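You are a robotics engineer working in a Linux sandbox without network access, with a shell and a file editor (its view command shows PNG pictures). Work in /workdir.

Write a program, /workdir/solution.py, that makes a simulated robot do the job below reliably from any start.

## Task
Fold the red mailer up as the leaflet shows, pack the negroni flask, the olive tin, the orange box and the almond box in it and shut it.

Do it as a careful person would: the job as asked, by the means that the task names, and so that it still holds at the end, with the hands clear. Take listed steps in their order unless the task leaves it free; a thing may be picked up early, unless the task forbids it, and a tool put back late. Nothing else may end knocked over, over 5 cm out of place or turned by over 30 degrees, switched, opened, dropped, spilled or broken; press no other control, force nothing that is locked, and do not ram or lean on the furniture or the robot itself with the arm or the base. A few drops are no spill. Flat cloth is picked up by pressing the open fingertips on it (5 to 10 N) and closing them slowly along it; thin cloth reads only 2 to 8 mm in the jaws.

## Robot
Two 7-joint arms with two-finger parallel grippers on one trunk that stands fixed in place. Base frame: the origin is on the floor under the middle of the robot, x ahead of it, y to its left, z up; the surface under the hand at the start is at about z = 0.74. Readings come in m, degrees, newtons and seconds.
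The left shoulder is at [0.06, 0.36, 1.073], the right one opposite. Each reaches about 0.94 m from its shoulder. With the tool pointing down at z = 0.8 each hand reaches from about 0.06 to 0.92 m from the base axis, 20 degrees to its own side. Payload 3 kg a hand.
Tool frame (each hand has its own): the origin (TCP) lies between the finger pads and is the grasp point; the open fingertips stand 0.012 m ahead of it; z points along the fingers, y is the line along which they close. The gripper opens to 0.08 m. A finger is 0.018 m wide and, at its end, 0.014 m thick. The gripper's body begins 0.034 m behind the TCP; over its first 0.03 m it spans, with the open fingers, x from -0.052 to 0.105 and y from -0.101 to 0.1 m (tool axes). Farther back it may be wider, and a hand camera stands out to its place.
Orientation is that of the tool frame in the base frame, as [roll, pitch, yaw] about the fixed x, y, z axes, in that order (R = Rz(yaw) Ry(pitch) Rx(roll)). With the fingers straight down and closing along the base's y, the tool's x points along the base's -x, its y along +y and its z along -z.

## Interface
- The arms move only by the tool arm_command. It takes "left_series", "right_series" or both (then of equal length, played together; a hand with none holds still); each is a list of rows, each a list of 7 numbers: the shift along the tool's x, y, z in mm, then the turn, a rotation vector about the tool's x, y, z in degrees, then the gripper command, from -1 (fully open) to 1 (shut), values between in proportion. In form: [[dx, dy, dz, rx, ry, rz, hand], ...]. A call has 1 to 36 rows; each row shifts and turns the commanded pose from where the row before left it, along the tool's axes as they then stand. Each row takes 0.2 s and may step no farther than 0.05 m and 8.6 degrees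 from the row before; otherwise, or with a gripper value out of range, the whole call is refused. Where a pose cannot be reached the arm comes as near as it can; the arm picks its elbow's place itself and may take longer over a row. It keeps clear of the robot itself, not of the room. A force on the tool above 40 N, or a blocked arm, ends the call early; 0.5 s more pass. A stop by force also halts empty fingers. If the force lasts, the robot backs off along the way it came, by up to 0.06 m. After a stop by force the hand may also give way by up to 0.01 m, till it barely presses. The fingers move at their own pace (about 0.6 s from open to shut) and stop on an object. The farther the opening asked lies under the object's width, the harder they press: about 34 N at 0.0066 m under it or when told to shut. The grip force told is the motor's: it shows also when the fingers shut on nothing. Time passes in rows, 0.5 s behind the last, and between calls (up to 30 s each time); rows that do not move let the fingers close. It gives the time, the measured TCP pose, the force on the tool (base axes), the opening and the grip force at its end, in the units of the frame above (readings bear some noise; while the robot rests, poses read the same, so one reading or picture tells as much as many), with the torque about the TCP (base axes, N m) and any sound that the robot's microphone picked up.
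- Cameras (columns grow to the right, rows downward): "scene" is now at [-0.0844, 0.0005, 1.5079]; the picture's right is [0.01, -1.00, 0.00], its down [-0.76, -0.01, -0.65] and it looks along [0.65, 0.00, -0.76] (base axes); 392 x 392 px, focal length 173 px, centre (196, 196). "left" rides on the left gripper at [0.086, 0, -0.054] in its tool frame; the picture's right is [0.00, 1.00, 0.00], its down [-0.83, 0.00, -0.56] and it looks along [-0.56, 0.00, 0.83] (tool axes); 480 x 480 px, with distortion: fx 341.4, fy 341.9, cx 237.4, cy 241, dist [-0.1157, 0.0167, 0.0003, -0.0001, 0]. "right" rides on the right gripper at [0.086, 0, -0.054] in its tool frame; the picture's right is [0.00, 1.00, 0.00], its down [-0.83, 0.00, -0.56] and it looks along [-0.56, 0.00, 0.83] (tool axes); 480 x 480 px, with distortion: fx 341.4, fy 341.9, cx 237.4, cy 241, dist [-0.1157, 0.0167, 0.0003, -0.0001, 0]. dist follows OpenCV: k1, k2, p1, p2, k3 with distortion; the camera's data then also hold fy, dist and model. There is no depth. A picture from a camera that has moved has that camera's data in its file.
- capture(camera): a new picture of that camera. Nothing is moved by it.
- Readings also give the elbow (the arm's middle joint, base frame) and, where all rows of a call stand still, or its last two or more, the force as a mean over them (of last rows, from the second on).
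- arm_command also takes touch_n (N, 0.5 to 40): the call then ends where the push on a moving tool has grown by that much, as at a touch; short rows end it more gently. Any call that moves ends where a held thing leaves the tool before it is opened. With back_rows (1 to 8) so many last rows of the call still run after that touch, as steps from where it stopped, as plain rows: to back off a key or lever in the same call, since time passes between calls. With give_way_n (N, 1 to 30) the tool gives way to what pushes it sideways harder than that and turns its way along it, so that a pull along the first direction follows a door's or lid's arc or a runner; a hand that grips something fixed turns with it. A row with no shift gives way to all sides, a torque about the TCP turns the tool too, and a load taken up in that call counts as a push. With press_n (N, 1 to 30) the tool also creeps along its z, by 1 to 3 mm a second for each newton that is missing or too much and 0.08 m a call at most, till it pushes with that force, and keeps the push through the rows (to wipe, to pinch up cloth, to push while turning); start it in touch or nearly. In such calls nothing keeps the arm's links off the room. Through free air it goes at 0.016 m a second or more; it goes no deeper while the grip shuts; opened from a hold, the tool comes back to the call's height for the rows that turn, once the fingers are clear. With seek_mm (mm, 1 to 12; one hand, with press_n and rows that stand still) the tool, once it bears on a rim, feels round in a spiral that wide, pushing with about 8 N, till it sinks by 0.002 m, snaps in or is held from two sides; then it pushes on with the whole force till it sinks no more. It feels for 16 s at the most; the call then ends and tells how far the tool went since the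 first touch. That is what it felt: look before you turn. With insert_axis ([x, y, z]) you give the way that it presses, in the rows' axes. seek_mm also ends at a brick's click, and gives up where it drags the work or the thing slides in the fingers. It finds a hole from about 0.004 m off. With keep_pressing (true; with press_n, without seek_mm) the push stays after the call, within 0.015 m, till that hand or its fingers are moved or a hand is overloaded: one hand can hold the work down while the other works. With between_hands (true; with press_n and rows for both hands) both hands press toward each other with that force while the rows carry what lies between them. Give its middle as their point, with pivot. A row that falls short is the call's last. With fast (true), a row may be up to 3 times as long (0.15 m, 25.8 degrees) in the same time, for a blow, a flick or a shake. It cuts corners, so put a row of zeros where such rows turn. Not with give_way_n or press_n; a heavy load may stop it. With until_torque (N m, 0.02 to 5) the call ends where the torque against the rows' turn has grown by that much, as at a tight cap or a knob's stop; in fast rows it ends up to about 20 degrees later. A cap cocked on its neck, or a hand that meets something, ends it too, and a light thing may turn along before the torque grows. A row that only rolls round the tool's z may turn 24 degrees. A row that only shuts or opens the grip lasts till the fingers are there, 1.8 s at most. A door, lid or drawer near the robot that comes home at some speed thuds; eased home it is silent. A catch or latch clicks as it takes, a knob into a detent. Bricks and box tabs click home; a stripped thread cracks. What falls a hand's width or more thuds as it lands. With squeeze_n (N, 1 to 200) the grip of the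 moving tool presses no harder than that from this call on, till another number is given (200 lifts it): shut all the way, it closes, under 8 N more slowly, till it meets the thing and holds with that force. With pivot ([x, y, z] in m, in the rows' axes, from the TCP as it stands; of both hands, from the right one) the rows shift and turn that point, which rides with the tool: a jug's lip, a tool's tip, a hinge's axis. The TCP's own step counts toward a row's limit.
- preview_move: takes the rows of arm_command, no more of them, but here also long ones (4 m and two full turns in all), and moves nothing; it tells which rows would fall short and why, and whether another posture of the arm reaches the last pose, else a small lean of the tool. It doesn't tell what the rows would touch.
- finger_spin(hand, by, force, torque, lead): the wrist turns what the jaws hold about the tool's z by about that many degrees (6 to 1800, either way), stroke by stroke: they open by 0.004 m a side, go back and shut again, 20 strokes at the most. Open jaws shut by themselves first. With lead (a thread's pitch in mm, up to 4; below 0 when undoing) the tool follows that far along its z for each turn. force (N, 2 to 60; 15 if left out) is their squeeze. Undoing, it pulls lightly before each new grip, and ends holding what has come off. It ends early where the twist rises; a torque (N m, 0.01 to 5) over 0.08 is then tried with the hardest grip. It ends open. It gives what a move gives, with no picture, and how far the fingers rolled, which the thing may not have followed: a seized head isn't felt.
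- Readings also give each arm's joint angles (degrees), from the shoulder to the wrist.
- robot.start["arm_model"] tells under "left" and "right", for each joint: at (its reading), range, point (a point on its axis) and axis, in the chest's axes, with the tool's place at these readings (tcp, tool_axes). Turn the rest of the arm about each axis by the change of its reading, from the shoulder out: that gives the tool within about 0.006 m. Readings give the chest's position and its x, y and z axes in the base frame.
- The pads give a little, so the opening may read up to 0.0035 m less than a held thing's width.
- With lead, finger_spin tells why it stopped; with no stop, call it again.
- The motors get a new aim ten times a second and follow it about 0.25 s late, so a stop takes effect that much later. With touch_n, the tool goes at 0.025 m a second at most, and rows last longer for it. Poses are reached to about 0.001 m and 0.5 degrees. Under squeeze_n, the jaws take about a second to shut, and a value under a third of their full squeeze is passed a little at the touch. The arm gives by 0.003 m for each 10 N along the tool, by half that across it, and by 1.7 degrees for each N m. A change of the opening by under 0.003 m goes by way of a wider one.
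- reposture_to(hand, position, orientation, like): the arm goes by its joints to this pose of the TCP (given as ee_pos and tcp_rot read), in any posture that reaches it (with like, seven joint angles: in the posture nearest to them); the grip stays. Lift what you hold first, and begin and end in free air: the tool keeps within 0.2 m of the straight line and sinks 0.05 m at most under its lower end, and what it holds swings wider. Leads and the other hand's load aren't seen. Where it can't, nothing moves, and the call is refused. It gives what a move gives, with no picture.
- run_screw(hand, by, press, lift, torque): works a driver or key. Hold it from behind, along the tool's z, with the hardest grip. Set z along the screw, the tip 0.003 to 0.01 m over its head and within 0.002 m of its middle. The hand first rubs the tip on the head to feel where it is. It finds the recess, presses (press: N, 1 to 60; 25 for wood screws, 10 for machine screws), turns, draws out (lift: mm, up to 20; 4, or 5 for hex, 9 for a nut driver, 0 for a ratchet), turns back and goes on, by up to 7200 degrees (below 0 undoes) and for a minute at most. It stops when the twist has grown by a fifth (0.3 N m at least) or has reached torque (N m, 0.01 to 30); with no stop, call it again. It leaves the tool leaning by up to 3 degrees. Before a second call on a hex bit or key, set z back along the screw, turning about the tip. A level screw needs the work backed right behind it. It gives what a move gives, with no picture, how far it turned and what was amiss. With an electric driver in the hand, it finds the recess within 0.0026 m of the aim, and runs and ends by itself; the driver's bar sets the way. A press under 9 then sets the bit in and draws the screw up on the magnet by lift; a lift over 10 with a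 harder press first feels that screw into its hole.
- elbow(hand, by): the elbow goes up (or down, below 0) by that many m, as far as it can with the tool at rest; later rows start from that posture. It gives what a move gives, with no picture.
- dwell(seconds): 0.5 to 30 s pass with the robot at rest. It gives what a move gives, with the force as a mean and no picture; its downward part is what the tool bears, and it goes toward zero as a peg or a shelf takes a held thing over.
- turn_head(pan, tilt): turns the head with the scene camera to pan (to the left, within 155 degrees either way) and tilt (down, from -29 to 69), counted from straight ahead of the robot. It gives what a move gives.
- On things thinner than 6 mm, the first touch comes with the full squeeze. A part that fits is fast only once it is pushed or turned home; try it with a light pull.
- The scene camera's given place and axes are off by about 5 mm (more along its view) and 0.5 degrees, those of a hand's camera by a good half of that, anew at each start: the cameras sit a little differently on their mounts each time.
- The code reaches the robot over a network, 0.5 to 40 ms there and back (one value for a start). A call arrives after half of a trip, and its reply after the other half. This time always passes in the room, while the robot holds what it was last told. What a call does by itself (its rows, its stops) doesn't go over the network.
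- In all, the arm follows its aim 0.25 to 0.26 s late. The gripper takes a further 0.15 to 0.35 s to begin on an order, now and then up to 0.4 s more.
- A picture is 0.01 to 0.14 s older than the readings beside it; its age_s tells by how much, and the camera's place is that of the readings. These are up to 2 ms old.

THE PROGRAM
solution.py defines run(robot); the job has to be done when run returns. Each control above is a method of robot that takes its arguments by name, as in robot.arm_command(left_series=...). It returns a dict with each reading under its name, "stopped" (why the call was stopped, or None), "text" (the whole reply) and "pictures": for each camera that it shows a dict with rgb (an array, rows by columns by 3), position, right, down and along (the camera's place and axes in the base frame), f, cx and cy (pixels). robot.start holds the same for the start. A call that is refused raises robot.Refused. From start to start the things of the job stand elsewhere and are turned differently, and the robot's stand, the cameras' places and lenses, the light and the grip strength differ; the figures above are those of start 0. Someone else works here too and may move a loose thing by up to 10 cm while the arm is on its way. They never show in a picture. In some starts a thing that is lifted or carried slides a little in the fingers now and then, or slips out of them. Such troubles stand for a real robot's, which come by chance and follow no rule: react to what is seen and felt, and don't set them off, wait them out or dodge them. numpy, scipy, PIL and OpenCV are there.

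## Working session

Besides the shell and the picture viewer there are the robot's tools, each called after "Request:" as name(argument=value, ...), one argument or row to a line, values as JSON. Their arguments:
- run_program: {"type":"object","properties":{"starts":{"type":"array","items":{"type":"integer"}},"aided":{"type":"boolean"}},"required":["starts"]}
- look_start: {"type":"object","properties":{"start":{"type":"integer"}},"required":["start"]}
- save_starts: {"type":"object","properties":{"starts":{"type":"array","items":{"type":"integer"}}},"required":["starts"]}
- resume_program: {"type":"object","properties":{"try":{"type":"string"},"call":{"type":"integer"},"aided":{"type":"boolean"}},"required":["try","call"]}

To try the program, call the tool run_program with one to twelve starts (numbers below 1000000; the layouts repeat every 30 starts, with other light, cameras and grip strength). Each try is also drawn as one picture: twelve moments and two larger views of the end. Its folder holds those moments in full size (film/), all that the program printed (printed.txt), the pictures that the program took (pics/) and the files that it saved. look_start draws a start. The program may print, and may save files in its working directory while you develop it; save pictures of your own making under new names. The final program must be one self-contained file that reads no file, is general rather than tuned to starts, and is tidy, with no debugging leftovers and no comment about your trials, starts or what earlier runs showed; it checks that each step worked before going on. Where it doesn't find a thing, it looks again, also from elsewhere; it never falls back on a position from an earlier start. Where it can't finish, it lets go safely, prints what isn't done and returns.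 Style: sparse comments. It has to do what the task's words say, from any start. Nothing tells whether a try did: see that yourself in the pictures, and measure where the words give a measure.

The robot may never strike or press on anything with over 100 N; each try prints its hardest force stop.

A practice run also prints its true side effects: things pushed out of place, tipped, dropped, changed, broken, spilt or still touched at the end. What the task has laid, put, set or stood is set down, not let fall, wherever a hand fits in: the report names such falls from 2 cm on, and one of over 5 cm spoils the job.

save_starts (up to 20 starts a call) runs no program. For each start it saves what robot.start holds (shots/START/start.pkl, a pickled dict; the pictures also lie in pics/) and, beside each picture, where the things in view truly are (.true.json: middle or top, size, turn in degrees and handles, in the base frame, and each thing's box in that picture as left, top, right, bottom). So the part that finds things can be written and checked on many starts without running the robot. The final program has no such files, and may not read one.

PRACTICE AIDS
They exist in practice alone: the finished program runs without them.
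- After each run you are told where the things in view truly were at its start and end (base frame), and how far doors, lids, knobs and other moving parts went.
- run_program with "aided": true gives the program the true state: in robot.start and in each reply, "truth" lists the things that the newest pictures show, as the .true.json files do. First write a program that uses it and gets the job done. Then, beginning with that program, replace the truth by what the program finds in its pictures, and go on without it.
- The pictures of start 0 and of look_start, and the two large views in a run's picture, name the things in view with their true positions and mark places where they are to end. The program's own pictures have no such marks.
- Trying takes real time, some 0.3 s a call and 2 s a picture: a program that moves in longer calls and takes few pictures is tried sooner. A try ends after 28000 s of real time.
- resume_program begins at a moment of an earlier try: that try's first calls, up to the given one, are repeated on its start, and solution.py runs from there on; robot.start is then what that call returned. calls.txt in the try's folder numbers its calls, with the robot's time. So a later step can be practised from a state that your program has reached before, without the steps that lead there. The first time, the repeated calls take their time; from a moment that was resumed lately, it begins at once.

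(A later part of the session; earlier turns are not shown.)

Request:
run_program(
  starts=[292,293,294,295,296,297,298,299,300,301],
)

```text
start 292: the program ran to its end; ended at 638 s after 378 calls; force stops 0; side effects: none; picture: runs/132_start292/film.png
truly, at the start (base frame, m): red mailer middle [0.557, -0.022, 0.741], turned -168.0 degrees; negroni flask middle [0.416, 0.326, 0.749], turned 128.0 degrees; red mailer inside top [0.558, -0.026, 0.743], turned -168.0 degrees; olive tin middle [0.64, 0.281, 0.749], turned -6.0 degrees; orange box middle [0.397, -0.212, 0.749], turned 54.0 degrees; almond box middle [0.386, -0.331, 0.75], turned 0.0 degrees; red mailer tuck flap middle [0.612, -0.275, 0.741], turned to -0.0 degrees (shut 90.0, open 0.0); red mailer lid middle [0.594, -0.194, 0.741], turned to -0.0 degrees (shut 90.0, open 0.0); red mailer left lid wing middle [0.7, -0.172, 0.741], turned to 0.0 degrees (shut 90.0, open 0.0); red mailer right lid wing middle [0.488, -0.218, 0.741], turned to 0.0 degrees (shut 90.0, open 0.0); red mailer left front ear middle [0.657, 0.089, 0.741], turned to -0.0 degrees (shut 90.0, open 0.0); red mailer back wall middle [0.576, -0.109, 0.741], turned to -0.0 degrees (shut 90.0, open 0.0); red mailer front wall middle [0.538, 0.064, 0.741], turned to 0.0 degrees (shut 90.0, open 0.0); red mailer left back ear middle [0.694, -0.082, 0.741], turned to 0.0 degrees (shut 90.0, open 0.0); red mailer right back ear middle [0.457, -0.133, 0.741], turned to 0.0 degrees (shut 90.0, open 0.0); red mailer left outer wall middle [0.682, 0.005, 0.741], turned to -0.0 degrees (shut 90.0, open 0.0)
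truly, at the end (base frame, m): red mailer left wall top middle [0.584, 0.084, 0.801], turned to 82.3 degrees (shut 90.0, open 0.0); red mailer left lid wing middle [0.584, 0.075, 0.776], turned to 93.1 degrees (shut 90.0, open 0.0); red mailer left outer wall middle [0.584, 0.088, 0.771], turned to 89.6 degrees (shut 90.0, open 0.0); red mailer left inner wall middle [0.584, 0.08, 0.772], turned to 96.9 degrees (shut 90.0, open 0.0); red mailer right wall top middle [0.584, -0.106, 0.801], turned to 80.9 degrees (shut 90.0, open 0.0); red mailer right outer wall middle [0.584, -0.109, 0.771], turned to 89.6 degrees (shut 90.0, open 0.0); red mailer lid middle [0.584, -0.011, 0.798], turned to 91.0 degrees (shut 90.0, open 0.0); red mailer right inner wall middle [0.584, -0.102, 0.773], turned to 98.3 degrees (shut 90.0, open 0.0); red mailer front wall middle [0.524, -0.011, 0.771], turned to 89.1 degrees (shut 90.0, open 0.0); red mailer tuck flap middle [0.527, -0.011, 0.77], turned to 88.6 degrees (shut 90.0, open 0.0); red mailer back wall middle [0.642, -0.011, 0.771], turned to 91.3 degrees (shut 90.0, open 0.0); leaflet middle [0.903, -0.028, 0.873], turned -90.0 degrees
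truly, parts that move: red mailer tuck flap turns from 90 (shut) to 0 (open) degrees: -0 at the start, -0 to 114.3 on the way, 88.6 at the end; red mailer lid turns from 90 (shut) to 0 (open) degrees: -0 at the start, -3.7 to 91 on the way, 91 at the end; red mailer left lid wing turns from 90 (shut) to 0 (open) degrees: 0 at the start, -0.8 to 172 on the way, 93.1 at the end; red mailer right lid wing turns from 90 (shut) to 0 (open) degrees: 0 at the start, 0 to 172 on the way, 93.3 at the end; red mailer left front ear turns from 90 (shut) to 0 (open) degrees: -0 at the start, -53.5 to 148.5 on the way, 89.5 at the end; red mailer back wall turns from 90 (shut) to 0 (open) degrees: -0 at the start, -0.2 to 150.9 on the way, 91.3 at the end; red mailer front wall turns from 90 (shut) to 0 (open) degrees: 0 at the start, 0 to 153.5 on the way, 89.1 at the end; red mailer left back ear turns from 90 (shut) to 0 (open) degrees: 0 at the start, -34.2 to 149.4 on the way, 89.5 at the end
The mailer is folded, packed and shut.

start 293: the program ran to its end; ended at 740 s after 446 calls; force stops 0; side effects: none; picture: runs/132_start293/film.png
truly, at the start (base frame, m): red mailer middle [0.539, -0.025, 0.741], turned -79.0 degrees; negroni flask middle [0.499, 0.277, 0.749], turned -122.0 degrees; red mailer inside top [0.543, -0.024, 0.743], turned -79.0 degrees; olive tin middle [0.609, 0.222, 0.749], turned -24.0 degrees; orange box middle [0.834, -0.36, 0.749], turned -87.0 degrees; almond box middle [0.754, -0.286, 0.75], turned 92.0 degrees; red mailer left back ear middle [0.601, 0.111, 0.741], turned to 0.0 degrees (shut 90.0, open 0.0); red mailer left wall top middle [0.508, 0.133, 0.741], turned to 0.0 degrees (shut 90.0, open 0.0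); red mailer left inner wall middle [0.501, 0.164, 0.741], turned to 0.0 degrees (shut 90.0, open 0.0); red mailer left outer wall middle [0.514, 0.1, 0.741], turned to -0.0 degrees (shut 90.0, open 0.0); red mailer left lid wing middle [0.691, 0.116, 0.741], turned to 0.0 degrees (shut 90.0, open 0.0); red mailer back wall middle [0.626, -0.008, 0.741], turned to -0.0 degrees (shut 90.0, open 0.0); red mailer left front ear middle [0.43, 0.076, 0.741], turned to -0.0 degrees (shut 90.0, open 0.0); red mailer lid middle [0.711, 0.009, 0.741], turned to -0.0 degrees (shut 90.0, open 0.0); red mailer right front ear middle [0.478, -0.161, 0.741], turned to -0.0 degrees (shut 90.0, open 0.0); red mailer right outer wall middle [0.564, -0.151, 0.741], turned to -0.0 degrees (shut 90.0, open 0.0)
truly, at the end (base frame, m): red mailer middle [0.592, -0.004, 0.741], turned -92.0 degrees; red mailer left wall top middle [0.595, 0.091, 0.801], turned to 82.2 degrees (shut 90.0, open 0.0); red mailer left lid wing middle [0.595, 0.081, 0.776], turned to 93.5 degrees (shut 90.0, open 0.0); red mailer left outer wall middle [0.595, 0.094, 0.771], turned to 89.6 degrees (shut 90.0, open 0.0); red mailer left inner wall middle [0.595, 0.087, 0.772], turned to 97.0 degrees (shut 90.0, open 0.0); red mailer right wall top middle [0.588, -0.099, 0.801], turned to 80.8 degrees (shut 90.0, open 0.0); red mailer right outer wall middle [0.588, -0.103, 0.771], turned to 89.6 degrees (shut 90.0, open 0.0); red mailer lid middle [0.592, -0.004, 0.798], turned to 91.0 degrees (shut 90.0, open 0.0); red mailer right inner wall middle [0.588, -0.096, 0.773], turned to 98.4 degrees (shut 90.0, open 0.0); red mailer front wall middle [0.532, -0.002, 0.771], turned to 89.1 degrees (shut 90.0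, open 0.0); red mailer tuck flap middle [0.535, -0.002, 0.77], turned to 88.6 degrees (shut 90.0, open 0.0); red mailer right lid wing middle [0.589, -0.09, 0.776], turned to 93.5 degrees (shut 90.0, open 0.0); red mailer back wall middle [0.65, -0.006, 0.771], turned to 91.3 degrees (shut 90.0, open 0.0); leaflet middle [0.942, -0.054, 0.873], turned -86.0 degrees
truly, parts that move: red mailer left back ear turns from 90 (shut) to 0 (open) degrees: 0 at the start, -32.4 to 149.8 on the way, 89.5 at the end; red mailer left wall top turns from 90 (shut) to 0 (open) degrees: 0 at the start, -0.1 to 98.5 on the way, 82.2 at the end; red mailer left inner wall turns from 90 (shut) to 0 (open) degrees: 0 at the start, 0 to 109.3 on the way, 97 at the end; red mailer left outer wall turns from 90 (shut) to 0 (open) degrees: -0 at the start, -1.7 to 90.4 on the way, 89.6 at the end; red mailer left lid wing turns from 90 (shut) to 0 (open) degrees: 0 at the start, -1.4 to 172 on the way, 93.5 at the end; red mailer back wall turns from 90 (shut) to 0 (open) degrees: -0 at the start, -0.2 to 150.3 on the way, 91.3 at the end; red mailer left front ear turns from 90 (shut) to 0 (open) degrees: -0 at the start, -62.5 to 150.6 on the way, 89.5 at the end; red mailer lid turns from 90 (shut) to 0 (open) degrees: -0 at the start, -4.5 to 91.2 on the way, 91 at the end
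The mailer is folded, packed and shut.

start 294: the program ran to its end; ended at 667 s after 394 calls; force stops 0; side effects: none; picture: runs/132_start294/film.png
truly, at the start (base frame, m): red mailer middle [0.545, -0.141, 0.741], turned -107.0 degrees; negroni flask middle [0.567, 0.25, 0.749], turned 8.0 degrees; red mailer inside top [0.549, -0.142, 0.743], turned -107.0 degrees; olive tin middle [0.719, 0.113, 0.749], turned -53.0 degrees; orange box middle [0.533, -0.511, 0.749], turned -49.0 degrees; almond box middle [0.647, -0.423, 0.75], turned 121.0 degrees; red mailer right back ear middle [0.594, -0.282, 0.741], turned to 0.0 degrees (shut 90.0, open 0.0); red mailer right inner wall middle [0.49, -0.326, 0.741], turned to 0.0 degrees (shut 90.0, open 0.0); red mailer right wall top middle [0.499, -0.295, 0.741], turned to 0.0 degrees (shut 90.0, open 0.0); red mailer right lid wing middle [0.683, -0.296, 0.741], turned to 0.0 degrees (shut 90.0, open 0.0); red mailer right outer wall middle [0.509, -0.264, 0.741], turned to -0.0 degrees (shut 90.0, open 0.0); red mailer left front ear middle [0.496, 0.0, 0.741], turned to -0.0 degrees (shut 90.0, open 0.0); red mailer back wall middle [0.63, -0.166, 0.741], turned to -0.0 degrees (shut 90.0, open 0.0); red mailer right front ear middle [0.427, -0.232, 0.741], turned to -0.0 degrees (shut 90.0, open 0.0); red mailer lid middle [0.713, -0.191, 0.741], turned to -0.0 degrees (shut 90.0, open 0.0); red mailer front wall middle [0.461, -0.116, 0.741], turned to 0.0 degrees (shut 90.0, open 0.0)
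truly, at the end (base frame, m): red mailer left wall top middle [0.595, 0.091, 0.801], turned to 81.1 degrees (shut 90.0, open 0.0); red mailer left front ear middle [0.562, 0.092, 0.771], turned to 89.5 degrees (shut 90.0, open 0.0); red mailer left lid wing middle [0.595, 0.082, 0.776], turned to 92.7 degrees (shut 90.0, open 0.0); red mailer left outer wall middle [0.596, 0.094, 0.771], turned to 89.6 degrees (shut 90.0, open 0.0); red mailer left inner wall middle [0.595, 0.087, 0.773], turned to 98.1 degrees (shut 90.0, open 0.0); red mailer right wall top middle [0.588, -0.099, 0.801], turned to 81.4 degrees (shut 90.0, open 0.0); red mailer right outer wall middle [0.588, -0.102, 0.771], turned to 89.6 degrees (shut 90.0, open 0.0); red mailer lid middle [0.592, -0.004, 0.798], turned to 91.0 degrees (shut 90.0, open 0.0); red mailer right inner wall middle [0.588, -0.095, 0.773], turned to 97.9 degrees (shut 90.0, open 0.0); red mailer front wall middle [0.532, -0.002, 0.771], turned to 88.1 degrees (shut 90.0, open 0.0); red mailer tuck flap middle [0.535, -0.002, 0.77], turned to 88.5 degrees (shut 90.0, open 0.0); red mailer right lid wing middle [0.588, -0.09, 0.776], turned to 93.3 degrees (shut 90.0, open 0.0); red mailer back wall middle [0.65, -0.006, 0.771], turned to 91.3 degrees (shut 90.0, open 0.0)
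truly, parts that move: red mailer right back ear turns from 90 (shut) to 0 (open) degrees: 0 at the start, -31.6 to 141.8 on the way, 89.5 at the end; red mailer right inner wall turns from 90 (shut) to 0 (open) degrees: 0 at the start, 0 to 109.1 on the way, 97.9 at the end; red mailer right wall top turns from 90 (shut) to 0 (open) degrees: 0 at the start, 0 to 96.1 on the way, 81.4 at the end; red mailer right lid wing turns from 90 (shut) to 0 (open) degrees: 0 at the start, 0 to 172 on the way, 93.3 at the end; red mailer right outer wall turns from 90 (shut) to 0 (open) degrees: -0 at the start, -1.5 to 90.5 on the way, 89.6 at the end; red mailer left front ear turns from 90 (shut) to 0 (open) degrees: -0 at the start, -54.9 to 150 on the way, 89.5 at the end; red mailer back wall turns from 90 (shut) to 0 (open) degrees: -0 at the start, -0.2 to 150.1 on the way, 91.3 at the end; red mailer right front ear turns from 90 (shut) to 0 (open) degrees: -0 at the start, -54.9 to 149.3 on the way, 89.5 at the end
The mailer is folded, packed and shut.

start 295: the program ran to its end; ended at 683 s after 402 calls; force stops 0; side effects: none; picture: runs/132_start295/film.png
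truly, at the start (base frame, m): red mailer middle [0.582, -0.057, 0.741], turned -54.0 degrees; negroni flask middle [0.596, 0.5, 0.749], turned -44.0 degrees; red mailer inside top [0.586, -0.055, 0.743], turned -54.0 degrees; olive tin middle [0.789, 0.296, 0.749], turned 109.0 degrees; orange box middle [0.715, -0.324, 0.749], turned 3.0 degrees; almond box middle [0.572, -0.295, 0.75], turned -90.0 degrees; red mailer right wall top middle [0.678, -0.186, 0.741], turned to 0.0 degrees (shut 90.0, open 0.0); red mailer right outer wall middle [0.658, -0.16, 0.741], turned to -0.0 degrees (shut 90.0, open 0.0); red mailer right inner wall middle [0.697, -0.212, 0.741], turned to 0.0 degrees (shut 90.0, open 0.0); red mailer right front ear middle [0.584, -0.206, 0.741], turned to -0.0 degrees (shut 90.0, open 0.0); red mailer right back ear middle [0.724, -0.103, 0.741], turned to 0.0 degrees (shut 90.0, open 0.0); red mailer front wall middle [0.511, -0.109, 0.741], turned to 0.0 degrees (shut 90.0, open 0.0); red mailer back wall middle [0.654, -0.004, 0.741], turned to -0.0 degrees (shut 90.0, open 0.0); red mailer right lid wing middle [0.789, -0.039, 0.741], turned to 0.0 degrees (shut 90.0, open 0.0); red mailer lid middle [0.724, 0.047, 0.741], turned to -0.0 degrees (shut 90.0, open 0.0); red mailer left lid wing middle [0.66, 0.135, 0.741], turned to 0.0 degrees (shut 90.0, open 0.0)
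truly, at the end (base frame, m): red mailer middle [0.595, -0.005, 0.741], turned -92.0 degrees; red mailer left wall top middle [0.598, 0.09, 0.801], turned to 81.1 degrees (shut 90.0, open 0.0); red mailer left front ear middle [0.563, 0.091, 0.772], turned to 89.5 degrees (shut 90.0, open 0.0); red mailer left lid wing middle [0.598, 0.081, 0.776], turned to 92.7 degrees (shut 90.0, open 0.0); red mailer left outer wall middle [0.598, 0.094, 0.771], turned to 89.6 degrees (shut 90.0, open 0.0); red mailer left inner wall middle [0.598, 0.086, 0.773], turned to 98.1 degrees (shut 90.0, open 0.0); red mailer right wall top middle [0.592, -0.1, 0.801], turned to 81.4 degrees (shut 90.0, open 0.0); red mailer right outer wall middle [0.592, -0.103, 0.771], turned to 89.6 degrees (shut 90.0, open 0.0); red mailer lid middle [0.596, -0.005, 0.798], turned to 91.0 degrees (shut 90.0, open 0.0); red mailer right front ear middle [0.557, -0.099, 0.772], turned to 89.5 degrees (shut 90.0, open 0.0); red mailer front wall middle [0.534, -0.003, 0.771], turned to 84.9 degrees (shut 90.0, open 0.0); red mailer tuck flap middle [0.539, -0.003, 0.77], turned to 88.4 degrees (shut 90.0, open 0.0); red mailer back wall middle [0.654, -0.007, 0.771], turned to 91.3 degrees (shut 90.0, open 0.0)
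truly, parts that move: red mailer right wall top turns from 90 (shut) to 0 (open) degrees: 0 at the start, 0 to 93 on the way, 81.4 at the end; red mailer right outer wall turns from 90 (shut) to 0 (open) degrees: -0 at the start, -0.5 to 90.5 on the way, 89.6 at the end; red mailer right inner wall turns from 90 (shut) to 0 (open) degrees: 0 at the start, 0 to 106 on the way, 97.9 at the end; red mailer right front ear turns from 90 (shut) to 0 (open) degrees: -0 at the start, -60.3 to 150.1 on the way, 89.5 at the end; red mailer right back ear turns from 90 (shut) to 0 (open) degrees: 0 at the start, -28.8 to 138.1 on the way, 89.5 at the end; red mailer front wall turns from 90 (shut) to 0 (open) degrees: 0 at the start, 0 to 156 on the way, 84.9 at the end; red mailer back wall turns from 90 (shut) to 0 (open) degrees: -0 at the start, -0.2 to 149.3 on the way, 91.3 at the end; red mailer right lid wing turns from 90 (shut) to 0 (open) degrees: 0 at the start, 0 to 172 on the way, 93.1 at the end
The mailer is folded, packed and shut.

start 296: the program ran to its end; ended at 701 s after 403 calls; force stops 0; side effects: none; picture: runs/132_start296/film.png
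truly, at the start (base frame, m): red mailer middle [0.697, -0.198, 0.741], turned 81.0 degrees; negroni flask middle [0.844, 0.192, 0.749], turned -172.0 degrees; red mailer inside top [0.693, -0.197, 0.743], turned 81.0 degrees; olive tin middle [0.609, 0.154, 0.749], turned -106.0 degrees; orange box middle [0.611, -0.526, 0.749], turned 22.0 degrees; almond box middle [0.534, -0.394, 0.75], turned -119.0 degrees; red mailer right lid wing middle [0.539, -0.063, 0.741], turned to 0.0 degrees (shut 90.0, open 0.0); red mailer right back ear middle [0.63, -0.065, 0.741], turned to 0.0 degrees (shut 90.0, open 0.0); red mailer left lid wing middle [0.505, -0.277, 0.741], turned to 0.0 degrees (shut 90.0, open 0.0); red mailer tuck flap middle [0.441, -0.157, 0.741], turned to -0.0 degrees (shut 90.0, open 0.0); red mailer lid middle [0.523, -0.17, 0.741], turned to -0.0 degrees (shut 90.0, open 0.0); red mailer left back ear middle [0.592, -0.304, 0.741], turned to 0.0 degrees (shut 90.0, open 0.0); red mailer right inner wall middle [0.727, -0.007, 0.741], turned to 0.0 degrees (shut 90.0, open 0.0); red mailer right wall top middle [0.722, -0.039, 0.741], turned to 0.0 degrees (shut 90.0, open 0.0); red mailer right outer wall middle [0.717, -0.071, 0.741], turned to -0.0 degrees (shut 90.0, open 0.0); red mailer back wall middle [0.609, -0.184, 0.741], turned to -0.0 degrees (shut 90.0, open 0.0)
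truly, at the end (base frame, m): red mailer left wall top middle [0.596, 0.088, 0.801], turned to 81.4 degrees (shut 90.0, open 0.0); red mailer left lid wing middle [0.595, 0.079, 0.776], turned to 93.1 degrees (shut 90.0, open 0.0); red mailer left outer wall middle [0.596, 0.092, 0.771], turned to 89.6 degrees (shut 90.0, open 0.0); red mailer left inner wall middle [0.595, 0.085, 0.773], turned to 97.9 degrees (shut 90.0, open 0.0); red mailer right wall top middle [0.591, -0.102, 0.801], turned to 80.4 degrees (shut 90.0, open 0.0); red mailer right outer wall middle [0.591, -0.105, 0.771], turned to 89.6 degrees (shut 90.0, open 0.0); red mailer lid middle [0.593, -0.007, 0.798], turned to 91.0 degrees (shut 90.0, open 0.0); red mailer right inner wall middle [0.591, -0.098, 0.773], turned to 98.8 degrees (shut 90.0, open 0.0); red mailer front wall middle [0.534, -0.005, 0.771], turned to 89.0 degrees (shut 90.0, open 0.0); red mailer tuck flap middle [0.537, -0.005, 0.77], turned to 88.6 degrees (shut 90.0, open 0.0); red mailer right lid wing middle [0.591, -0.093, 0.776], turned to 93.0 degrees (shut 90.0, open 0.0); red mailer back wall middle [0.651, -0.008, 0.771], turned to 91.3 degrees (shut 90.0, open 0.0)
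truly, parts that move: red mailer right lid wing turns from 90 (shut) to 0 (open) degrees: 0 at the start, -0.6 to 172 on the way, 93 at the end; red mailer right back ear turns from 90 (shut) to 0 (open) degrees: 0 at the start, -31.8 to 139.4 on the way, 89.5 at the end; red mailer left lid wing turns from 90 (shut) to 0 (open) degrees: 0 at the start, -1.1 to 172 on the way, 93.1 at the end; red mailer tuck flap turns from 90 (shut) to 0 (open) degrees: -0 at the start, -0 to 112.5 on the way, 88.6 at the end; red mailer lid turns from 90 (shut) to 0 (open) degrees: -0 at the start, -7.1 to 91.6 on the way, 91 at the end; red mailer left back ear turns from 90 (shut) to 0 (open) degrees: 0 at the start, -31.8 to 146.3 on the way, 89.5 at the end; red mailer right inner wall turns from 90 (shut) to 0 (open) degrees: 0 at the start, 0 to 109.2 on the way, 98.8 at the end; red mailer right wall top turns from 90 (shut) to 0 (open) degrees: 0 at the start, 0 to 98.4 on the way, 80.4 at the end
The mailer is folded, packed and shut.

start 297: the program ran to its end; ended at 700 s after 405 calls; force stops 0; side effects: none; picture: runs/132_start297/film.png
truly, at the start (base frame, m): red mailer middle [0.537, -0.193, 0.741], turned -79.0 degrees; negroni flask middle [0.492, 0.279, 0.749], turned -50.0 degrees; red mailer inside top [0.541, -0.192, 0.743], turned -79.0 degrees; olive tin middle [0.63, 0.131, 0.749], turned -117.0 degrees; orange box middle [0.735, -0.383, 0.749], turned -83.0 degrees; almond box middle [0.58, -0.496, 0.75], turned 64.0 degrees; red mailer left inner wall middle [0.5, -0.004, 0.741], turned to 0.0 degrees (shut 90.0, open 0.0); red mailer left wall top middle [0.506, -0.035, 0.741], turned to 0.0 degrees (shut 90.0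, open 0.0); red mailer left outer wall middle [0.512, -0.068, 0.741], turned to -0.0 degrees (shut 90.0, open 0.0); red mailer right front ear middle [0.474, -0.329, 0.741], turned to -0.0 degrees (shut 90.0, open 0.0); red mailer left front ear middle [0.428, -0.091, 0.741], turned to -0.0 degrees (shut 90.0, open 0.0); red mailer left back ear middle [0.599, -0.058, 0.741], turned to 0.0 degrees (shut 90.0, open 0.0); red mailer right wall top middle [0.567, -0.351, 0.741], turned to 0.0 degrees (shut 90.0, open 0.0); red mailer right inner wall middle [0.574, -0.383, 0.741], turned to 0.0 degrees (shut 90.0, open 0.0); red mailer right outer wall middle [0.561, -0.319, 0.741], turned to -0.0 degrees (shut 90.0, open 0.0); red mailer front wall middle [0.45, -0.21, 0.741], turned to 0.0 degrees (shut 90.0, open 0.0)
truly, at the end (base frame, m): red mailer middle [0.597, -0.011, 0.741], turned -90.0 degrees; red mailer left wall top middle [0.597, 0.085, 0.801], turned to 82.2 degrees (shut 90.0, open 0.0); red mailer left lid wing middle [0.597, 0.075, 0.776], turned to 92.8 degrees (shut 90.0, open 0.0); red mailer left outer wall middle [0.597, 0.088, 0.771], turned to 89.6 degrees (shut 90.0, open 0.0); red mailer left inner wall middle [0.597, 0.081, 0.772], turned to 97.0 degrees (shut 90.0, open 0.0); red mailer right wall top middle [0.597, -0.106, 0.801], turned to 80.6 degrees (shut 90.0, open 0.0); red mailer right outer wall middle [0.597, -0.109, 0.771], turned to 89.6 degrees (shut 90.0, open 0.0); red mailer lid middle [0.597, -0.011, 0.798], turned to 91.1 degrees (shut 90.0, open 0.0); red mailer right inner wall middle [0.597, -0.102, 0.773], turned to 98.6 degrees (shut 90.0, open 0.0); red mailer front wall middle [0.538, -0.011, 0.771], turned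 to 89.0 degrees (shut 90.0, open 0.0); red mailer tuck flap middle [0.541, -0.011, 0.77], turned to 88.5 degrees (shut 90.0, open 0.0); red mailer back wall middle [0.656, -0.011, 0.771], turned to 91.2 degrees (shut 90.0, open 0.0); leaflet middle [0.951, -0.147, 0.873], turned -91.0 degrees
truly, parts that move: red mailer left inner wall turns from 90 (shut) to 0 (open) degrees: 0 at the start, 0 to 110 on the way, 97 at the end; red mailer left wall top turns from 90 (shut) to 0 (open) degrees: 0 at the start, -0.1 to 96.1 on the way, 82.2 at the end; red mailer left outer wall turns from 90 (shut) to 0 (open) degrees: -0 at the start, -2.6 to 90.4 on the way, 89.6 at the end; red mailer right front ear turns from 90 (shut) to 0 (open) degrees: -0 at the start, -60.1 to 150.9 on the way, 89.5 at the end; red mailer left front ear turns from 90 (shut) to 0 (open) degrees: -0 at the start, -60.4 to 150 on the way, 89.5 at the end; red mailer left back ear turns from 90 (shut) to 0 (open) degrees: 0 at the start, -30.6 to 146 on the way, 89.5 at the end; red mailer right wall top turns from 90 (shut) to 0 (open) degrees: 0 at the start, 0 to 92.8 on the way, 80.6 at the end; red mailer right inner wall turns from 90 (shut) to 0 (open) degrees: 0 at the start, 0 to 109.6 on the way, 98.6 at the end
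The mailer is folded, packed and shut.

start 298: the program ran to its end; ended at 672 s after 395 calls; force stops 0; side effects: none; picture: runs/132_start298/film.png
truly, at the start (base frame, m): red mailer middle [0.553, 0.053, 0.741], turned -89.0 degrees; negroni flask middle [0.751, 0.405, 0.749], turned -67.0 degrees; red mailer inside top [0.557, 0.054, 0.743], turned -89.0 degrees; olive tin middle [0.704, 0.268, 0.749], turned -156.0 degrees; orange box middle [0.647, -0.288, 0.749], turned -16.0 degrees; almond box middle [0.754, -0.207, 0.75], turned 130.0 degrees; red mailer left inner wall middle [0.548, 0.247, 0.741], turned to 0.0 degrees (shut 90.0, open 0.0); red mailer left wall top middle [0.549, 0.214, 0.741], turned to 0.0 degrees (shut 90.0, open 0.0); red mailer left front ear middle [0.463, 0.172, 0.741], turned to -0.0 degrees (shut 90.0, open 0.0); red mailer left outer wall middle [0.55, 0.181, 0.741], turned to -0.0 degrees (shut 90.0, open 0.0); red mailer left back ear middle [0.637, 0.177, 0.741], turned to 0.0 degrees (shut 90.0, open 0.0); red mailer front wall middle [0.465, 0.051, 0.741], turned to 0.0 degrees (shut 90.0, open 0.0); red mailer right inner wall middle [0.558, -0.14, 0.741], turned to 0.0 degrees (shut 90.0, open 0.0); red mailer back wall middle [0.642, 0.056, 0.741], turned to -0.0 degrees (shut 90.0, open 0.0); red mailer right wall top middle [0.557, -0.107, 0.741], turned to 0.0 degrees (shut 90.0, open 0.0); red mailer left lid wing middle [0.727, 0.167, 0.741], turned to 0.0 degrees (shut 90.0, open 0.0)
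truly, at the end (base frame, m): red mailer middle [0.595, -0.009, 0.741], turned -91.0 degrees; red mailer left wall top middle [0.596, 0.087, 0.801], turned to 81.0 degrees (shut 90.0, open 0.0); red mailer left lid wing middle [0.596, 0.077, 0.776], turned to 93.1 degrees (shut 90.0, open 0.0); red mailer left outer wall middle [0.596, 0.09, 0.771], turned to 89.6 degrees (shut 90.0, open 0.0); red mailer left inner wall middle [0.596, 0.083, 0.773], turned to 98.2 degrees (shut 90.0, open 0.0); red mailer right wall top middle [0.593, -0.104, 0.801], turned to 80.7 degrees (shut 90.0, open 0.0); red mailer right outer wall middle [0.593, -0.107, 0.771], turned to 89.6 degrees (shut 90.0, open 0.0); red mailer lid middle [0.595, -0.009, 0.798], turned to 91.0 degrees (shut 90.0, open 0.0); red mailer front wall middle [0.535, -0.008, 0.771], turned to 89.1 degrees (shut 90.0, open 0.0); red mailer tuck flap middle [0.538, -0.008, 0.77], turned to 88.6 degrees (shut 90.0, open 0.0); red mailer right lid wing middle [0.593, -0.095, 0.776], turned to 92.2 degrees (shut 90.0, open 0.0); red mailer back wall middle [0.653, -0.009, 0.771], turned to 91.3 degrees (shut 90.0, open 0.0)
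truly, parts that move: red mailer left inner wall turns from 90 (shut) to 0 (open) degrees: 0 at the start, 0 to 110 on the way, 98.2 at the end; red mailer left wall top turns from 90 (shut) to 0 (open) degrees: 0 at the start, 0 to 98.4 on the way, 81 at the end; red mailer left front ear turns from 90 (shut) to 0 (open) degrees: -0 at the start, -58.9 to 150 on the way, 89.5 at the end; red mailer left outer wall turns from 90 (shut) to 0 (open) degrees: -0 at the start, -1.8 to 90.4 on the way, 89.6 at the end; red mailer left back ear turns from 90 (shut) to 0 (open) degrees: 0 at the start, -31.7 to 148.7 on the way, 89.5 at the end; red mailer front wall turns from 90 (shut) to 0 (open) degrees: 0 at the start, 0 to 155.1 on the way, 89.1 at the end; red mailer right inner wall turns from 90 (shut) to 0 (open) degrees: 0 at the start, 0 to 109.6 on the way, 98.5 at the end; red mailer back wall turns from 90 (shut) to 0 (open) degrees: -0 at the start, -0.2 to 150.2 on the way, 91.3 at the end
The mailer is folded, packed and shut.

start 299: the program ran to its end; ended at 681 s after 393 calls; force stops 0; side effects: none; picture: runs/132_start299/film.png
truly, at the start (base frame, m): red mailer middle [0.465, 0.074, 0.741], turned -83.0 degrees; negroni flask middle [0.449, 0.361, 0.749], turned -1.0 degrees; red mailer inside top [0.469, 0.074, 0.743], turned -83.0 degrees; olive tin middle [0.66, 0.369, 0.749], turned 124.0 degrees; orange box middle [0.75, -0.156, 0.749], turned 153.0 degrees; almond box middle [0.497, -0.37, 0.75], turned 150.0 degrees; red mailer right lid wing middle [0.654, -0.012, 0.741], turned to 0.0 degrees (shut 90.0, open 0.0); red mailer right back ear middle [0.567, -0.035, 0.741], turned to 0.0 degrees (shut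 90.0, open 0.0); red mailer left back ear middle [0.536, 0.205, 0.741], turned to 0.0 degrees (shut 90.0, open 0.0); red mailer left wall top middle [0.444, 0.233, 0.741], turned to 0.0 degrees (shut 90.0, open 0.0); red mailer left outer wall middle [0.448, 0.2, 0.741], turned to -0.0 degrees (shut 90.0, open 0.0); red mailer left inner wall middle [0.44, 0.265, 0.741], turned to 0.0 degrees (shut 90.0, open 0.0); red mailer left lid wing middle [0.626, 0.204, 0.741], turned to 0.0 degrees (shut 90.0, open 0.0); red mailer right inner wall middle [0.49, -0.118, 0.741], turned to 0.0 degrees (shut 90.0, open 0.0); red mailer right outer wall middle [0.481, -0.053, 0.741], turned to -0.0 degrees (shut 90.0, open 0.0); red mailer back wall middle [0.553, 0.085, 0.741], turned to -0.0 degrees (shut 90.0, open 0.0)
truly, at the end (base frame, m): red mailer middle [0.583, -0.008, 0.741], turned -90.0 degrees; red mailer left wall top middle [0.583, 0.088, 0.801], turned to 81.6 degrees (shut 90.0, open 0.0); red mailer left lid wing middle [0.583, 0.078, 0.776], turned to 93.5 degrees (shut 90.0, open 0.0); red mailer left outer wall middle [0.583, 0.091, 0.771], turned to 89.6 degrees (shut 90.0, open 0.0); red mailer left inner wall middle [0.583, 0.084, 0.772], turned to 97.6 degrees (shut 90.0, open 0.0); red mailer right wall top middle [0.583, -0.103, 0.801], turned to 81.7 degrees (shut 90.0, open 0.0); red mailer right outer wall middle [0.583, -0.106, 0.771], turned to 89.6 degrees (shut 90.0, open 0.0); red mailer lid middle [0.584, -0.008, 0.798], turned to 91.1 degrees (shut 90.0, open 0.0); red mailer front wall middle [0.524, -0.008, 0.771], turned to 89.1 degrees (shut 90.0, open 0.0); red mailer right inner wall middle [0.583, -0.099, 0.772], turned to 97.5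 degrees (shut 90.0, open 0.0); red mailer tuck flap middle [0.527, -0.008, 0.77], turned to 88.5 degrees (shut 90.0, open 0.0); red mailer back wall middle [0.642, -0.008, 0.771], turned to 91.2 degrees (shut 90.0, open 0.0); leaflet middle [0.912, 0.133, 0.873], turned -90.0 degrees
truly, parts that move: red mailer right lid wing turns from 90 (shut) to 0 (open) degrees: 0 at the start, 0 to 172 on the way, 92.9 at the end; red mailer right back ear turns from 90 (shut) to 0 (open) degrees: 0 at the start, -32.7 to 142 on the way, 89.5 at the end; red mailer left back ear turns from 90 (shut) to 0 (open) degrees: 0 at the start, -32.7 to 151.6 on the way, 89.5 at the end; red mailer left wall top turns from 90 (shut) to 0 (open) degrees: 0 at the start, -0.1 to 98.3 on the way, 81.6 at the end; red mailer left outer wall turns from 90 (shut) to 0 (open) degrees: -0 at the start, -1.5 to 90.4 on the way, 89.6 at the end; red mailer left inner wall turns from 90 (shut) to 0 (open) degrees: 0 at the start, 0 to 109.4 on the way, 97.6 at the end; red mailer left lid wing turns from 90 (shut) to 0 (open) degrees: 0 at the start, -0.9 to 172 on the way, 93.5 at the end; red mailer right inner wall turns from 90 (shut) to 0 (open) degrees: 0 at the start, 0 to 105.4 on the way, 97.5 at the end
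The mailer is folded, packed and shut.

start 300: the program ran to its end; ended at 684 s after 408 calls; force stops 0; side effects: none; picture: runs/132_start300/film.png
truly, at the start (base frame, m): red mailer middle [0.696, -0.077, 0.741], turned 114.0 degrees; negroni flask middle [0.589, 0.377, 0.749], turned -108.0 degrees; red mailer inside top [0.692, -0.078, 0.743], turned 114.0 degrees; olive tin middle [0.703, 0.253, 0.749], turned 22.0 degrees; orange box middle [0.607, -0.485, 0.749], turned 102.0 degrees; almond box middle [0.62, -0.364, 0.75], turned 73.0 degrees; red mailer left lid wing middle [0.579, -0.248, 0.741], turned to 0.0 degrees (shut 90.0, open 0.0); red mailer right inner wall middle [0.617, 0.099, 0.741], turned to 0.0 degrees (shut 90.0, open 0.0); red mailer tuck flap middle [0.46, -0.183, 0.741], turned to -0.0 degrees (shut 90.0, open 0.0); red mailer lid middle [0.536, -0.149, 0.741], turned to -0.0 degrees (shut 90.0, open 0.0); red mailer right wall top middle [0.63, 0.07, 0.741], turned to 0.0 degrees (shut 90.0, open 0.0); red mailer left back ear middle [0.666, -0.223, 0.741], turned to 0.0 degrees (shut 90.0, open 0.0); red mailer right back ear middle [0.567, -0.002, 0.741], turned to 0.0 degrees (shut 90.0, open 0.0); red mailer back wall middle [0.615, -0.113, 0.741], turned to -0.0 degrees (shut 90.0, open 0.0); red mailer right outer wall middle [0.644, 0.04, 0.741], turned to -0.0 degrees (shut 90.0, open 0.0); red mailer right lid wing middle [0.49, -0.05, 0.741], turned to 0.0 degrees (shut 90.0, open 0.0)
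truly, at the end (base frame, m): red mailer middle [0.595, -0.008, 0.741], turned -94.0 degrees; red mailer left wall top middle [0.601, 0.087, 0.801], turned to 82.2 degrees (shut 90.0, open 0.0); red mailer left lid wing middle [0.601, 0.077, 0.776], turned to 92.9 degrees (shut 90.0, open 0.0); red mailer left outer wall middle [0.601, 0.09, 0.771], turned to 89.6 degrees (shut 90.0, open 0.0); red mailer left inner wall middle [0.601, 0.083, 0.772], turned to 97.0 degrees (shut 90.0, open 0.0); red mailer right wall top middle [0.589, -0.103, 0.801], turned to 80.9 degrees (shut 90.0, open 0.0); red mailer lid middle [0.596, -0.008, 0.798], turned to 91.1 degrees (shut 90.0, open 0.0); red mailer right outer wall middle [0.589, -0.107, 0.771], turned to 89.6 degrees (shut 90.0, open 0.0); red mailer front wall middle [0.536, -0.005, 0.771], turned to 89.0 degrees (shut 90.0, open 0.0); red mailer tuck flap middle [0.539, -0.005, 0.77], turned to 88.4 degrees (shut 90.0, open 0.0); red mailer right inner wall middle [0.59, -0.1, 0.773], turned to 98.3 degrees (shut 90.0, open 0.0); red mailer back wall middle [0.653, -0.012, 0.771], turned to 91.2 degrees (shut 90.0, open 0.0)
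truly, parts that move: red mailer left lid wing turns from 90 (shut) to 0 (open) degrees: 0 at the start, -10.4 to 172 on the way, 92.9 at the end; red mailer right inner wall turns from 90 (shut) to 0 (open) degrees: 0 at the start, 0 to 105.6 on the way, 98.3 at the end; red mailer tuck flap turns from 90 (shut) to 0 (open) degrees: -0 at the start, -0 to 114.3 on the way, 88.4 at the end; red mailer lid turns from 90 (shut) to 0 (open) degrees: -0 at the start, -3.8 to 91.2 on the way, 91.1 at the end; red mailer right wall top turns from 90 (shut) to 0 (open) degrees: 0 at the start, 0 to 95.3 on the way, 80.9 at the end; red mailer left back ear turns from 90 (shut) to 0 (open) degrees: 0 at the start, -30.8 to 149.6 on the way, 89.5 at the end; red mailer right back ear turns from 90 (shut) to 0 (open) degrees: 0 at the start, -30.8 to 141.2 on the way, 89.5 at the end; red mailer back wall turns from 90 (shut) to 0 (open) degrees: -0 at the start, -0.2 to 149.9 on the way, 91.2 at the end
The mailer is folded, packed and shut.

start 301: the program ran to its end; ended at 695 s after 416 calls; force stops 0; side effects: none; picture: runs/132_start301/film.png
truly, at the start (base frame, m): red mailer middle [0.524, 0.119, 0.741], turned -124.0 degrees; negroni flask middle [0.482, 0.385, 0.749], turned 120.0 degrees; red mailer inside top [0.527, 0.117, 0.743], turned -124.0 degrees; olive tin middle [0.627, 0.371, 0.749], turned 56.0 degrees; orange box middle [0.627, -0.357, 0.749], turned -168.0 degrees; almond box middle [0.501, -0.233, 0.75], turned 27.0 degrees; red mailer left front ear middle [0.519, 0.268, 0.741], turned to -0.0 degrees (shut 90.0, open 0.0); red mailer right lid wing middle [0.61, -0.07, 0.741], turned to 0.0 degrees (shut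 90.0, open 0.0); red mailer left outer wall middle [0.595, 0.225, 0.741], turned to -0.0 degrees (shut 90.0, open 0.0); red mailer left wall top middle [0.613, 0.253, 0.741], turned to 0.0 degrees (shut 90.0, open 0.0); red mailer front wall middle [0.45, 0.168, 0.741], turned to 0.0 degrees (shut 90.0, open 0.0); red mailer left inner wall middle [0.631, 0.279, 0.741], turned to 0.0 degrees (shut 90.0, open 0.0); red mailer tuck flap middle [0.739, -0.025, 0.741], turned to -0.0 degrees (shut 90.0, open 0.0); red mailer lid middle [0.669, 0.021, 0.741], turned to -0.0 degrees (shut 90.0, open 0.0); red mailer right back ear middle [0.529, -0.03, 0.741], turned to 0.0 degrees (shut 90.0, open 0.0); leaflet middle [0.894, -0.004, 0.873], turned -95.0 degrees
truly, at the end (base frame, m): red mailer left wall top middle [0.575, 0.083, 0.801], turned to 82.3 degrees (shut 90.0, open 0.0); red mailer left lid wing middle [0.574, 0.073, 0.776], turned to 93.2 degrees (shut 90.0, open 0.0); red mailer left outer wall middle [0.575, 0.086, 0.771], turned to 89.6 degrees (shut 90.0, open 0.0); red mailer left inner wall middle [0.574, 0.079, 0.772], turned to 96.9 degrees (shut 90.0, open 0.0); red mailer right wall top middle [0.569, -0.108, 0.801], turned to 81.5 degrees (shut 90.0, open 0.0); red mailer right outer wall middle [0.569, -0.111, 0.771], turned to 89.6 degrees (shut 90.0, open 0.0); red mailer lid middle [0.572, -0.013, 0.798], turned to 91.0 degrees (shut 90.0, open 0.0); red mailer front wall middle [0.512, -0.011, 0.771], turned to 88.8 degrees (shut 90.0, open 0.0); red mailer right inner wall middle [0.569, -0.104, 0.772], turned to 97.7 degrees (shut 90.0, open 0.0); red mailer tuck flap middle [0.515, -0.011, 0.77], turned to 88.6 degrees (shut 90.0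, open 0.0); red mailer back wall middle [0.63, -0.014, 0.771], turned to 91.3 degrees (shut 90.0, open 0.0)
truly, parts that move: red mailer left front ear turns from 90 (shut) to 0 (open) degrees: -0 at the start, -63.9 to 151.6 on the way, 89.5 at the end; red mailer right lid wing turns from 90 (shut) to 0 (open) degrees: 0 at the start, 0 to 172 on the way, 94.4 at the end; red mailer left outer wall turns from 90 (shut) to 0 (open) degrees: -0 at the start, -1.3 to 90.4 on the way, 89.6 at the end; red mailer left wall top turns from 90 (shut) to 0 (open) degrees: 0 at the start, 0 to 98.5 on the way, 82.3 at the end; red mailer front wall turns from 90 (shut) to 0 (open) degrees: 0 at the start, 0 to 156.6 on the way, 88.8 at the end; red mailer left inner wall turns from 90 (shut) to 0 (open) degrees: 0 at the start, 0 to 103.4 on the way, 96.9 at the end; red mailer tuck flap turns from 90 (shut) to 0 (open) degrees: -0 at the start, -0 to 115.6 on the way, 88.6 at the end; red mailer lid turns from 90 (shut) to 0 (open) degrees: -0 at the start, -3.8 to 91.9 on the way, 91 at the end
The mailer is folded, packed and shut.
```

```bash
cd /workdir && cat dev/ends.py && python3 dev/ends.py 132; for d in runs/132_*; do echo $d; cat $d/printed.txt; done
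```

```text
import cv2,glob,sys,numpy as np
rows=[]
for d in sorted(glob.glob(f'runs/{sys.argv[1]}_*')):
    fs=sorted(glob.glob(d+'/pics/*.png'))
    a=cv2.imread(fs[-11]); b=cv2.imread(fs[-2]); c=cv2.imread(fs[-1])
    t=np.vstack([cv2.resize(x,(300,300),interpolation=cv2.INTER_AREA)[:230] for x in (a,b)])
    t=np.uint8(255*(t/255.)**0.7)
    cv2.putText(t,d.split('start')[1],(5,18),0,0.6,(0,255,255),2); rows.append(t)
n=5 if len(rows)%5==0 else 6
while len(rows)%n: rows.append(rows[0]*0)
cv2.imwrite('dev/v.png',np.vstack([np.hstack(rows[i:i+n]) for i in range(0,len(rows),n)]))
runs/132_start292
The mailer is folded, packed and shut.
runs/132_start293
The mailer is folded, packed and shut.
runs/132_start294
The mailer is folded, packed and shut.
runs/132_start295
The mailer is folded, packed and shut.
runs/132_start296
The mailer is folded, packed and shut.
runs/132_start297
The mailer is folded, packed and shut.
runs/132_start298
The mailer is folded, packed and shut.
runs/132_start299
The mailer is folded, packed and shut.
runs/132_start300
The mailer is folded, packed and shut.
runs/132_start301
The mailer is folded, packed and shut.
```

View /workdir/dev/v.png

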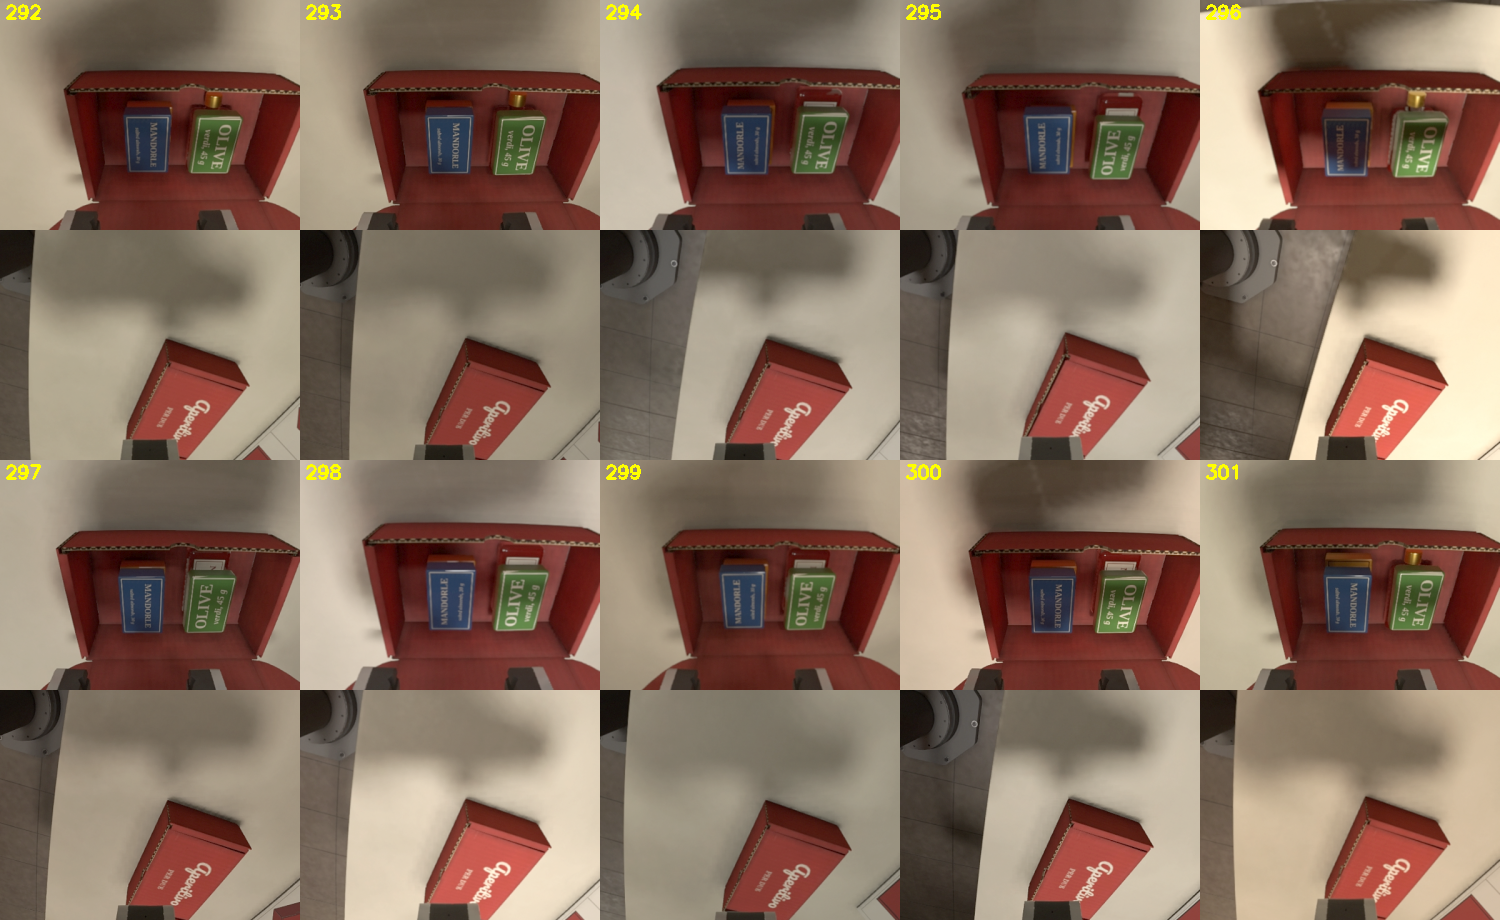

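```bash
cd /workdir && ls runs/132_start295 && head -5 runs/132_start295/calls.txt && for d in runs/132_*; do echo -n "$d: "; python3 - "$d" <<'E'
import sys,re
L=[l for l in open(sys.argv[1]+'/calls.txt')]
idx=[i for i,l in enumerate(L) if 'capture' in l]
print([b-a for a,b in zip(idx,idx[1:])][-34:])
E
done; sed -n 322,400p src/e_job.py
```

```text
calls.txt
film
film.png
pics
printed.txt
solution.py
1 1.4 s arm_command
2 1.4 s capture
3 1.4 s capture
4 3.5 s arm_command
5 3.5 s capture
runs/132_start292: [7, 1, 17, 1, 37, 1, 11, 12, 2, 26, 1, 8, 12, 2, 26, 1, 5, 13, 4, 13, 4, 13, 4, 13, 3, 1, 9, 1, 15, 1, 15, 1, 27, 1]
runs/132_start293: [11, 12, 2, 26, 1, 8, 12, 2, 26, 1, 5, 9, 3, 1, 2, 1, 3, 13, 4, 13, 4, 13, 4, 13, 3, 1, 9, 1, 15, 1, 15, 1, 28, 1]
runs/132_start294: [7, 1, 18, 1, 38, 1, 11, 12, 2, 26, 1, 8, 12, 2, 26, 1, 5, 13, 4, 13, 4, 13, 4, 13, 3, 1, 9, 1, 15, 1, 15, 1, 28, 1]
runs/132_start295: [7, 1, 17, 1, 38, 1, 11, 12, 2, 26, 1, 8, 12, 2, 29, 1, 5, 13, 4, 13, 4, 13, 4, 13, 3, 1, 9, 1, 15, 1, 15, 1, 28, 1]
runs/132_start296: [7, 1, 18, 1, 37, 1, 11, 12, 2, 28, 1, 8, 12, 2, 29, 1, 5, 13, 4, 13, 4, 13, 4, 13, 3, 1, 9, 1, 15, 1, 15, 1, 27, 1]
runs/132_start297: [7, 1, 18, 1, 37, 1, 11, 12, 2, 26, 1, 8, 12, 2, 26, 1, 5, 13, 4, 13, 4, 13, 4, 13, 3, 1, 9, 1, 15, 1, 15, 1, 27, 1]
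runs/132_start298: [7, 1, 18, 1, 37, 1, 11, 12, 2, 26, 1, 8, 12, 2, 26, 1, 5, 13, 4, 13, 4, 13, 4, 13, 3, 1, 9, 1, 15, 1, 15, 1, 27, 1]
runs/132_start299: [7, 1, 16, 1, 37, 1, 11, 12, 2, 26, 1, 8, 12, 2, 26, 1, 5, 13, 4, 13, 4, 13, 4, 13, 3, 1, 9, 1, 16, 1, 15, 1, 26, 1]
runs/132_start300: [11, 12, 2, 26, 1, 8, 12, 2, 26, 1, 5, 13, 4, 13, 4, 13, 4, 9, 3, 1, 2, 1, 3, 13, 3, 1, 9, 1, 15, 1, 15, 1, 27, 1]
runs/132_start301: [2, 26, 1, 8, 12, 2, 26, 1, 5, 13, 4, 13, 4, 9, 3, 1, 2, 1, 3, 13, 4, 5, 3, 13, 3, 1, 9, 1, 15, 1, 15, 1, 31, 1]
            self.rise(hand, 170)
            self.note_things(self.look(hand), list(self.things))
        raise Failed(f"can't get hold of the {name}")

    def bring(self, hand, name, *way, **options):
        return self.arms.go(hand, *way, carrying=True, **options) and self.holds(hand, name)

    def holds(self, hand, name):
        return -5 < self.arms.opening(hand) - THINGS[name][1] < 3

    def set_down(self, hand, z, opening):
        """Lowers what the hand holds till it bears, near height z, and lets go."""
        arms = self.arms
        x, y, _ = arms.aim(hand)[0]
        arms.go(hand, at(x, y, z), step=4, touch_n=3, carrying=True)
        arms.go(hand, jaws(opening), *PAUSE, *PAUSE)

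    def in_the_way(self, name):
        ys = to_room(self.things[name], thing_corners(name))[:, 1]
        return ys.max() > -CLEAR_Y and ys.min() < CLEAR_Y

    def free_place(self, name):
        left = self.things[name][1] > 0
        y = min(455, self.span[1] - 35) if left else max(-455, self.span[0] + 35)
        taken = self.others(name) + mailer_solids(self.mailer, self.folds)
        near = to_room(self.edge, (0, y, 0))[0]
        for x in sorted(np.arange(near + 75, 790, 10), key=lambda x: abs(x - 540)):
            if all(gap((x + dx, y), taken) > 62 for dx in (-15, 15)):
                return x, y
        raise Failed(f"there is no room to put the {name} aside")

    def put_aside(self, name):
        arms = self.arms
        hand = self.pick(name)
        x, y = self.free_place(name)
        if self.bring(hand, name, at(x, y, 36, tool(180, 4)), step=30):
            self.set_down(hand, 8, 70)
            self.things[name] = np.array([x, y, 0])
        else:
            self.things[name] = np.array([*arms.aim(hand)[0][:2], 0])
            arms.go(hand, jaws(76), *PAUSE)
        self.rise(hand, 115)
        if self.note_things(self.look(hand), [name]):
            self.find_again(name)

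    def clear_room(self):
        for _ in range(10):
            blocking = [name for name in self.things if self.in_the_way(name)]
            if not blocking:
                return
            self.put_aside(max(blocking, key=lambda name: abs(self.things[name][1])))
        raise Failed("things keep lying in the way")

    # -------- the flat blank

    def over_blank(self, hand, azimuth=90):
        x, y = np.clip(to_room(self.mailer, MIDDLE)[:2], (430, -110), (640, 110))
        return at(x + 50 * cosd(azimuth), y - 165 * SIDE[hand], 215, tool(-azimuth * SIDE[hand]), 0)

    def look_at_blank(self, calibrate=False):
        arms = self.arms
        arms.frame = ROOM
        views = []
        for azimuth in (165, 15, 90) if calibrate else (90,):
            arms.move(**{hand: [self.over_blank(hand, azimuth)] for hand in HANDS}, step=48)
            views += self.look()
        if not (self.find_blank(views, calibrate) or self.find_blank(self.look_over_table(SURVEY))):
            raise Failed("can't find the blank")

    def plan_slide(self, via, goal, turn):
        """For each hand a spot on the blank and a way to lean, and how far the hands can turn it."""
        start, choices = to_room(self.mailer, MIDDLE), []
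        for pair, share in itertools.product(itertools.permutations(PRESS_SPOTS, 2), (1, 0.6, 0.3)):
            spots = to_room(self.mailer, pair) - start
            if not 250 < np.linalg.norm(spots[0] - spots[1]) < 270:
                continue
            skew = wrap(np.degrees(np.arctan2(*(spots[0] - spots[1])[1::-1])) - 90)
            stroke = share * (np.clip(skew + turn, -50, 50) - skew)
            grips, excess = {}, [0, abs(skew) - 55]
```

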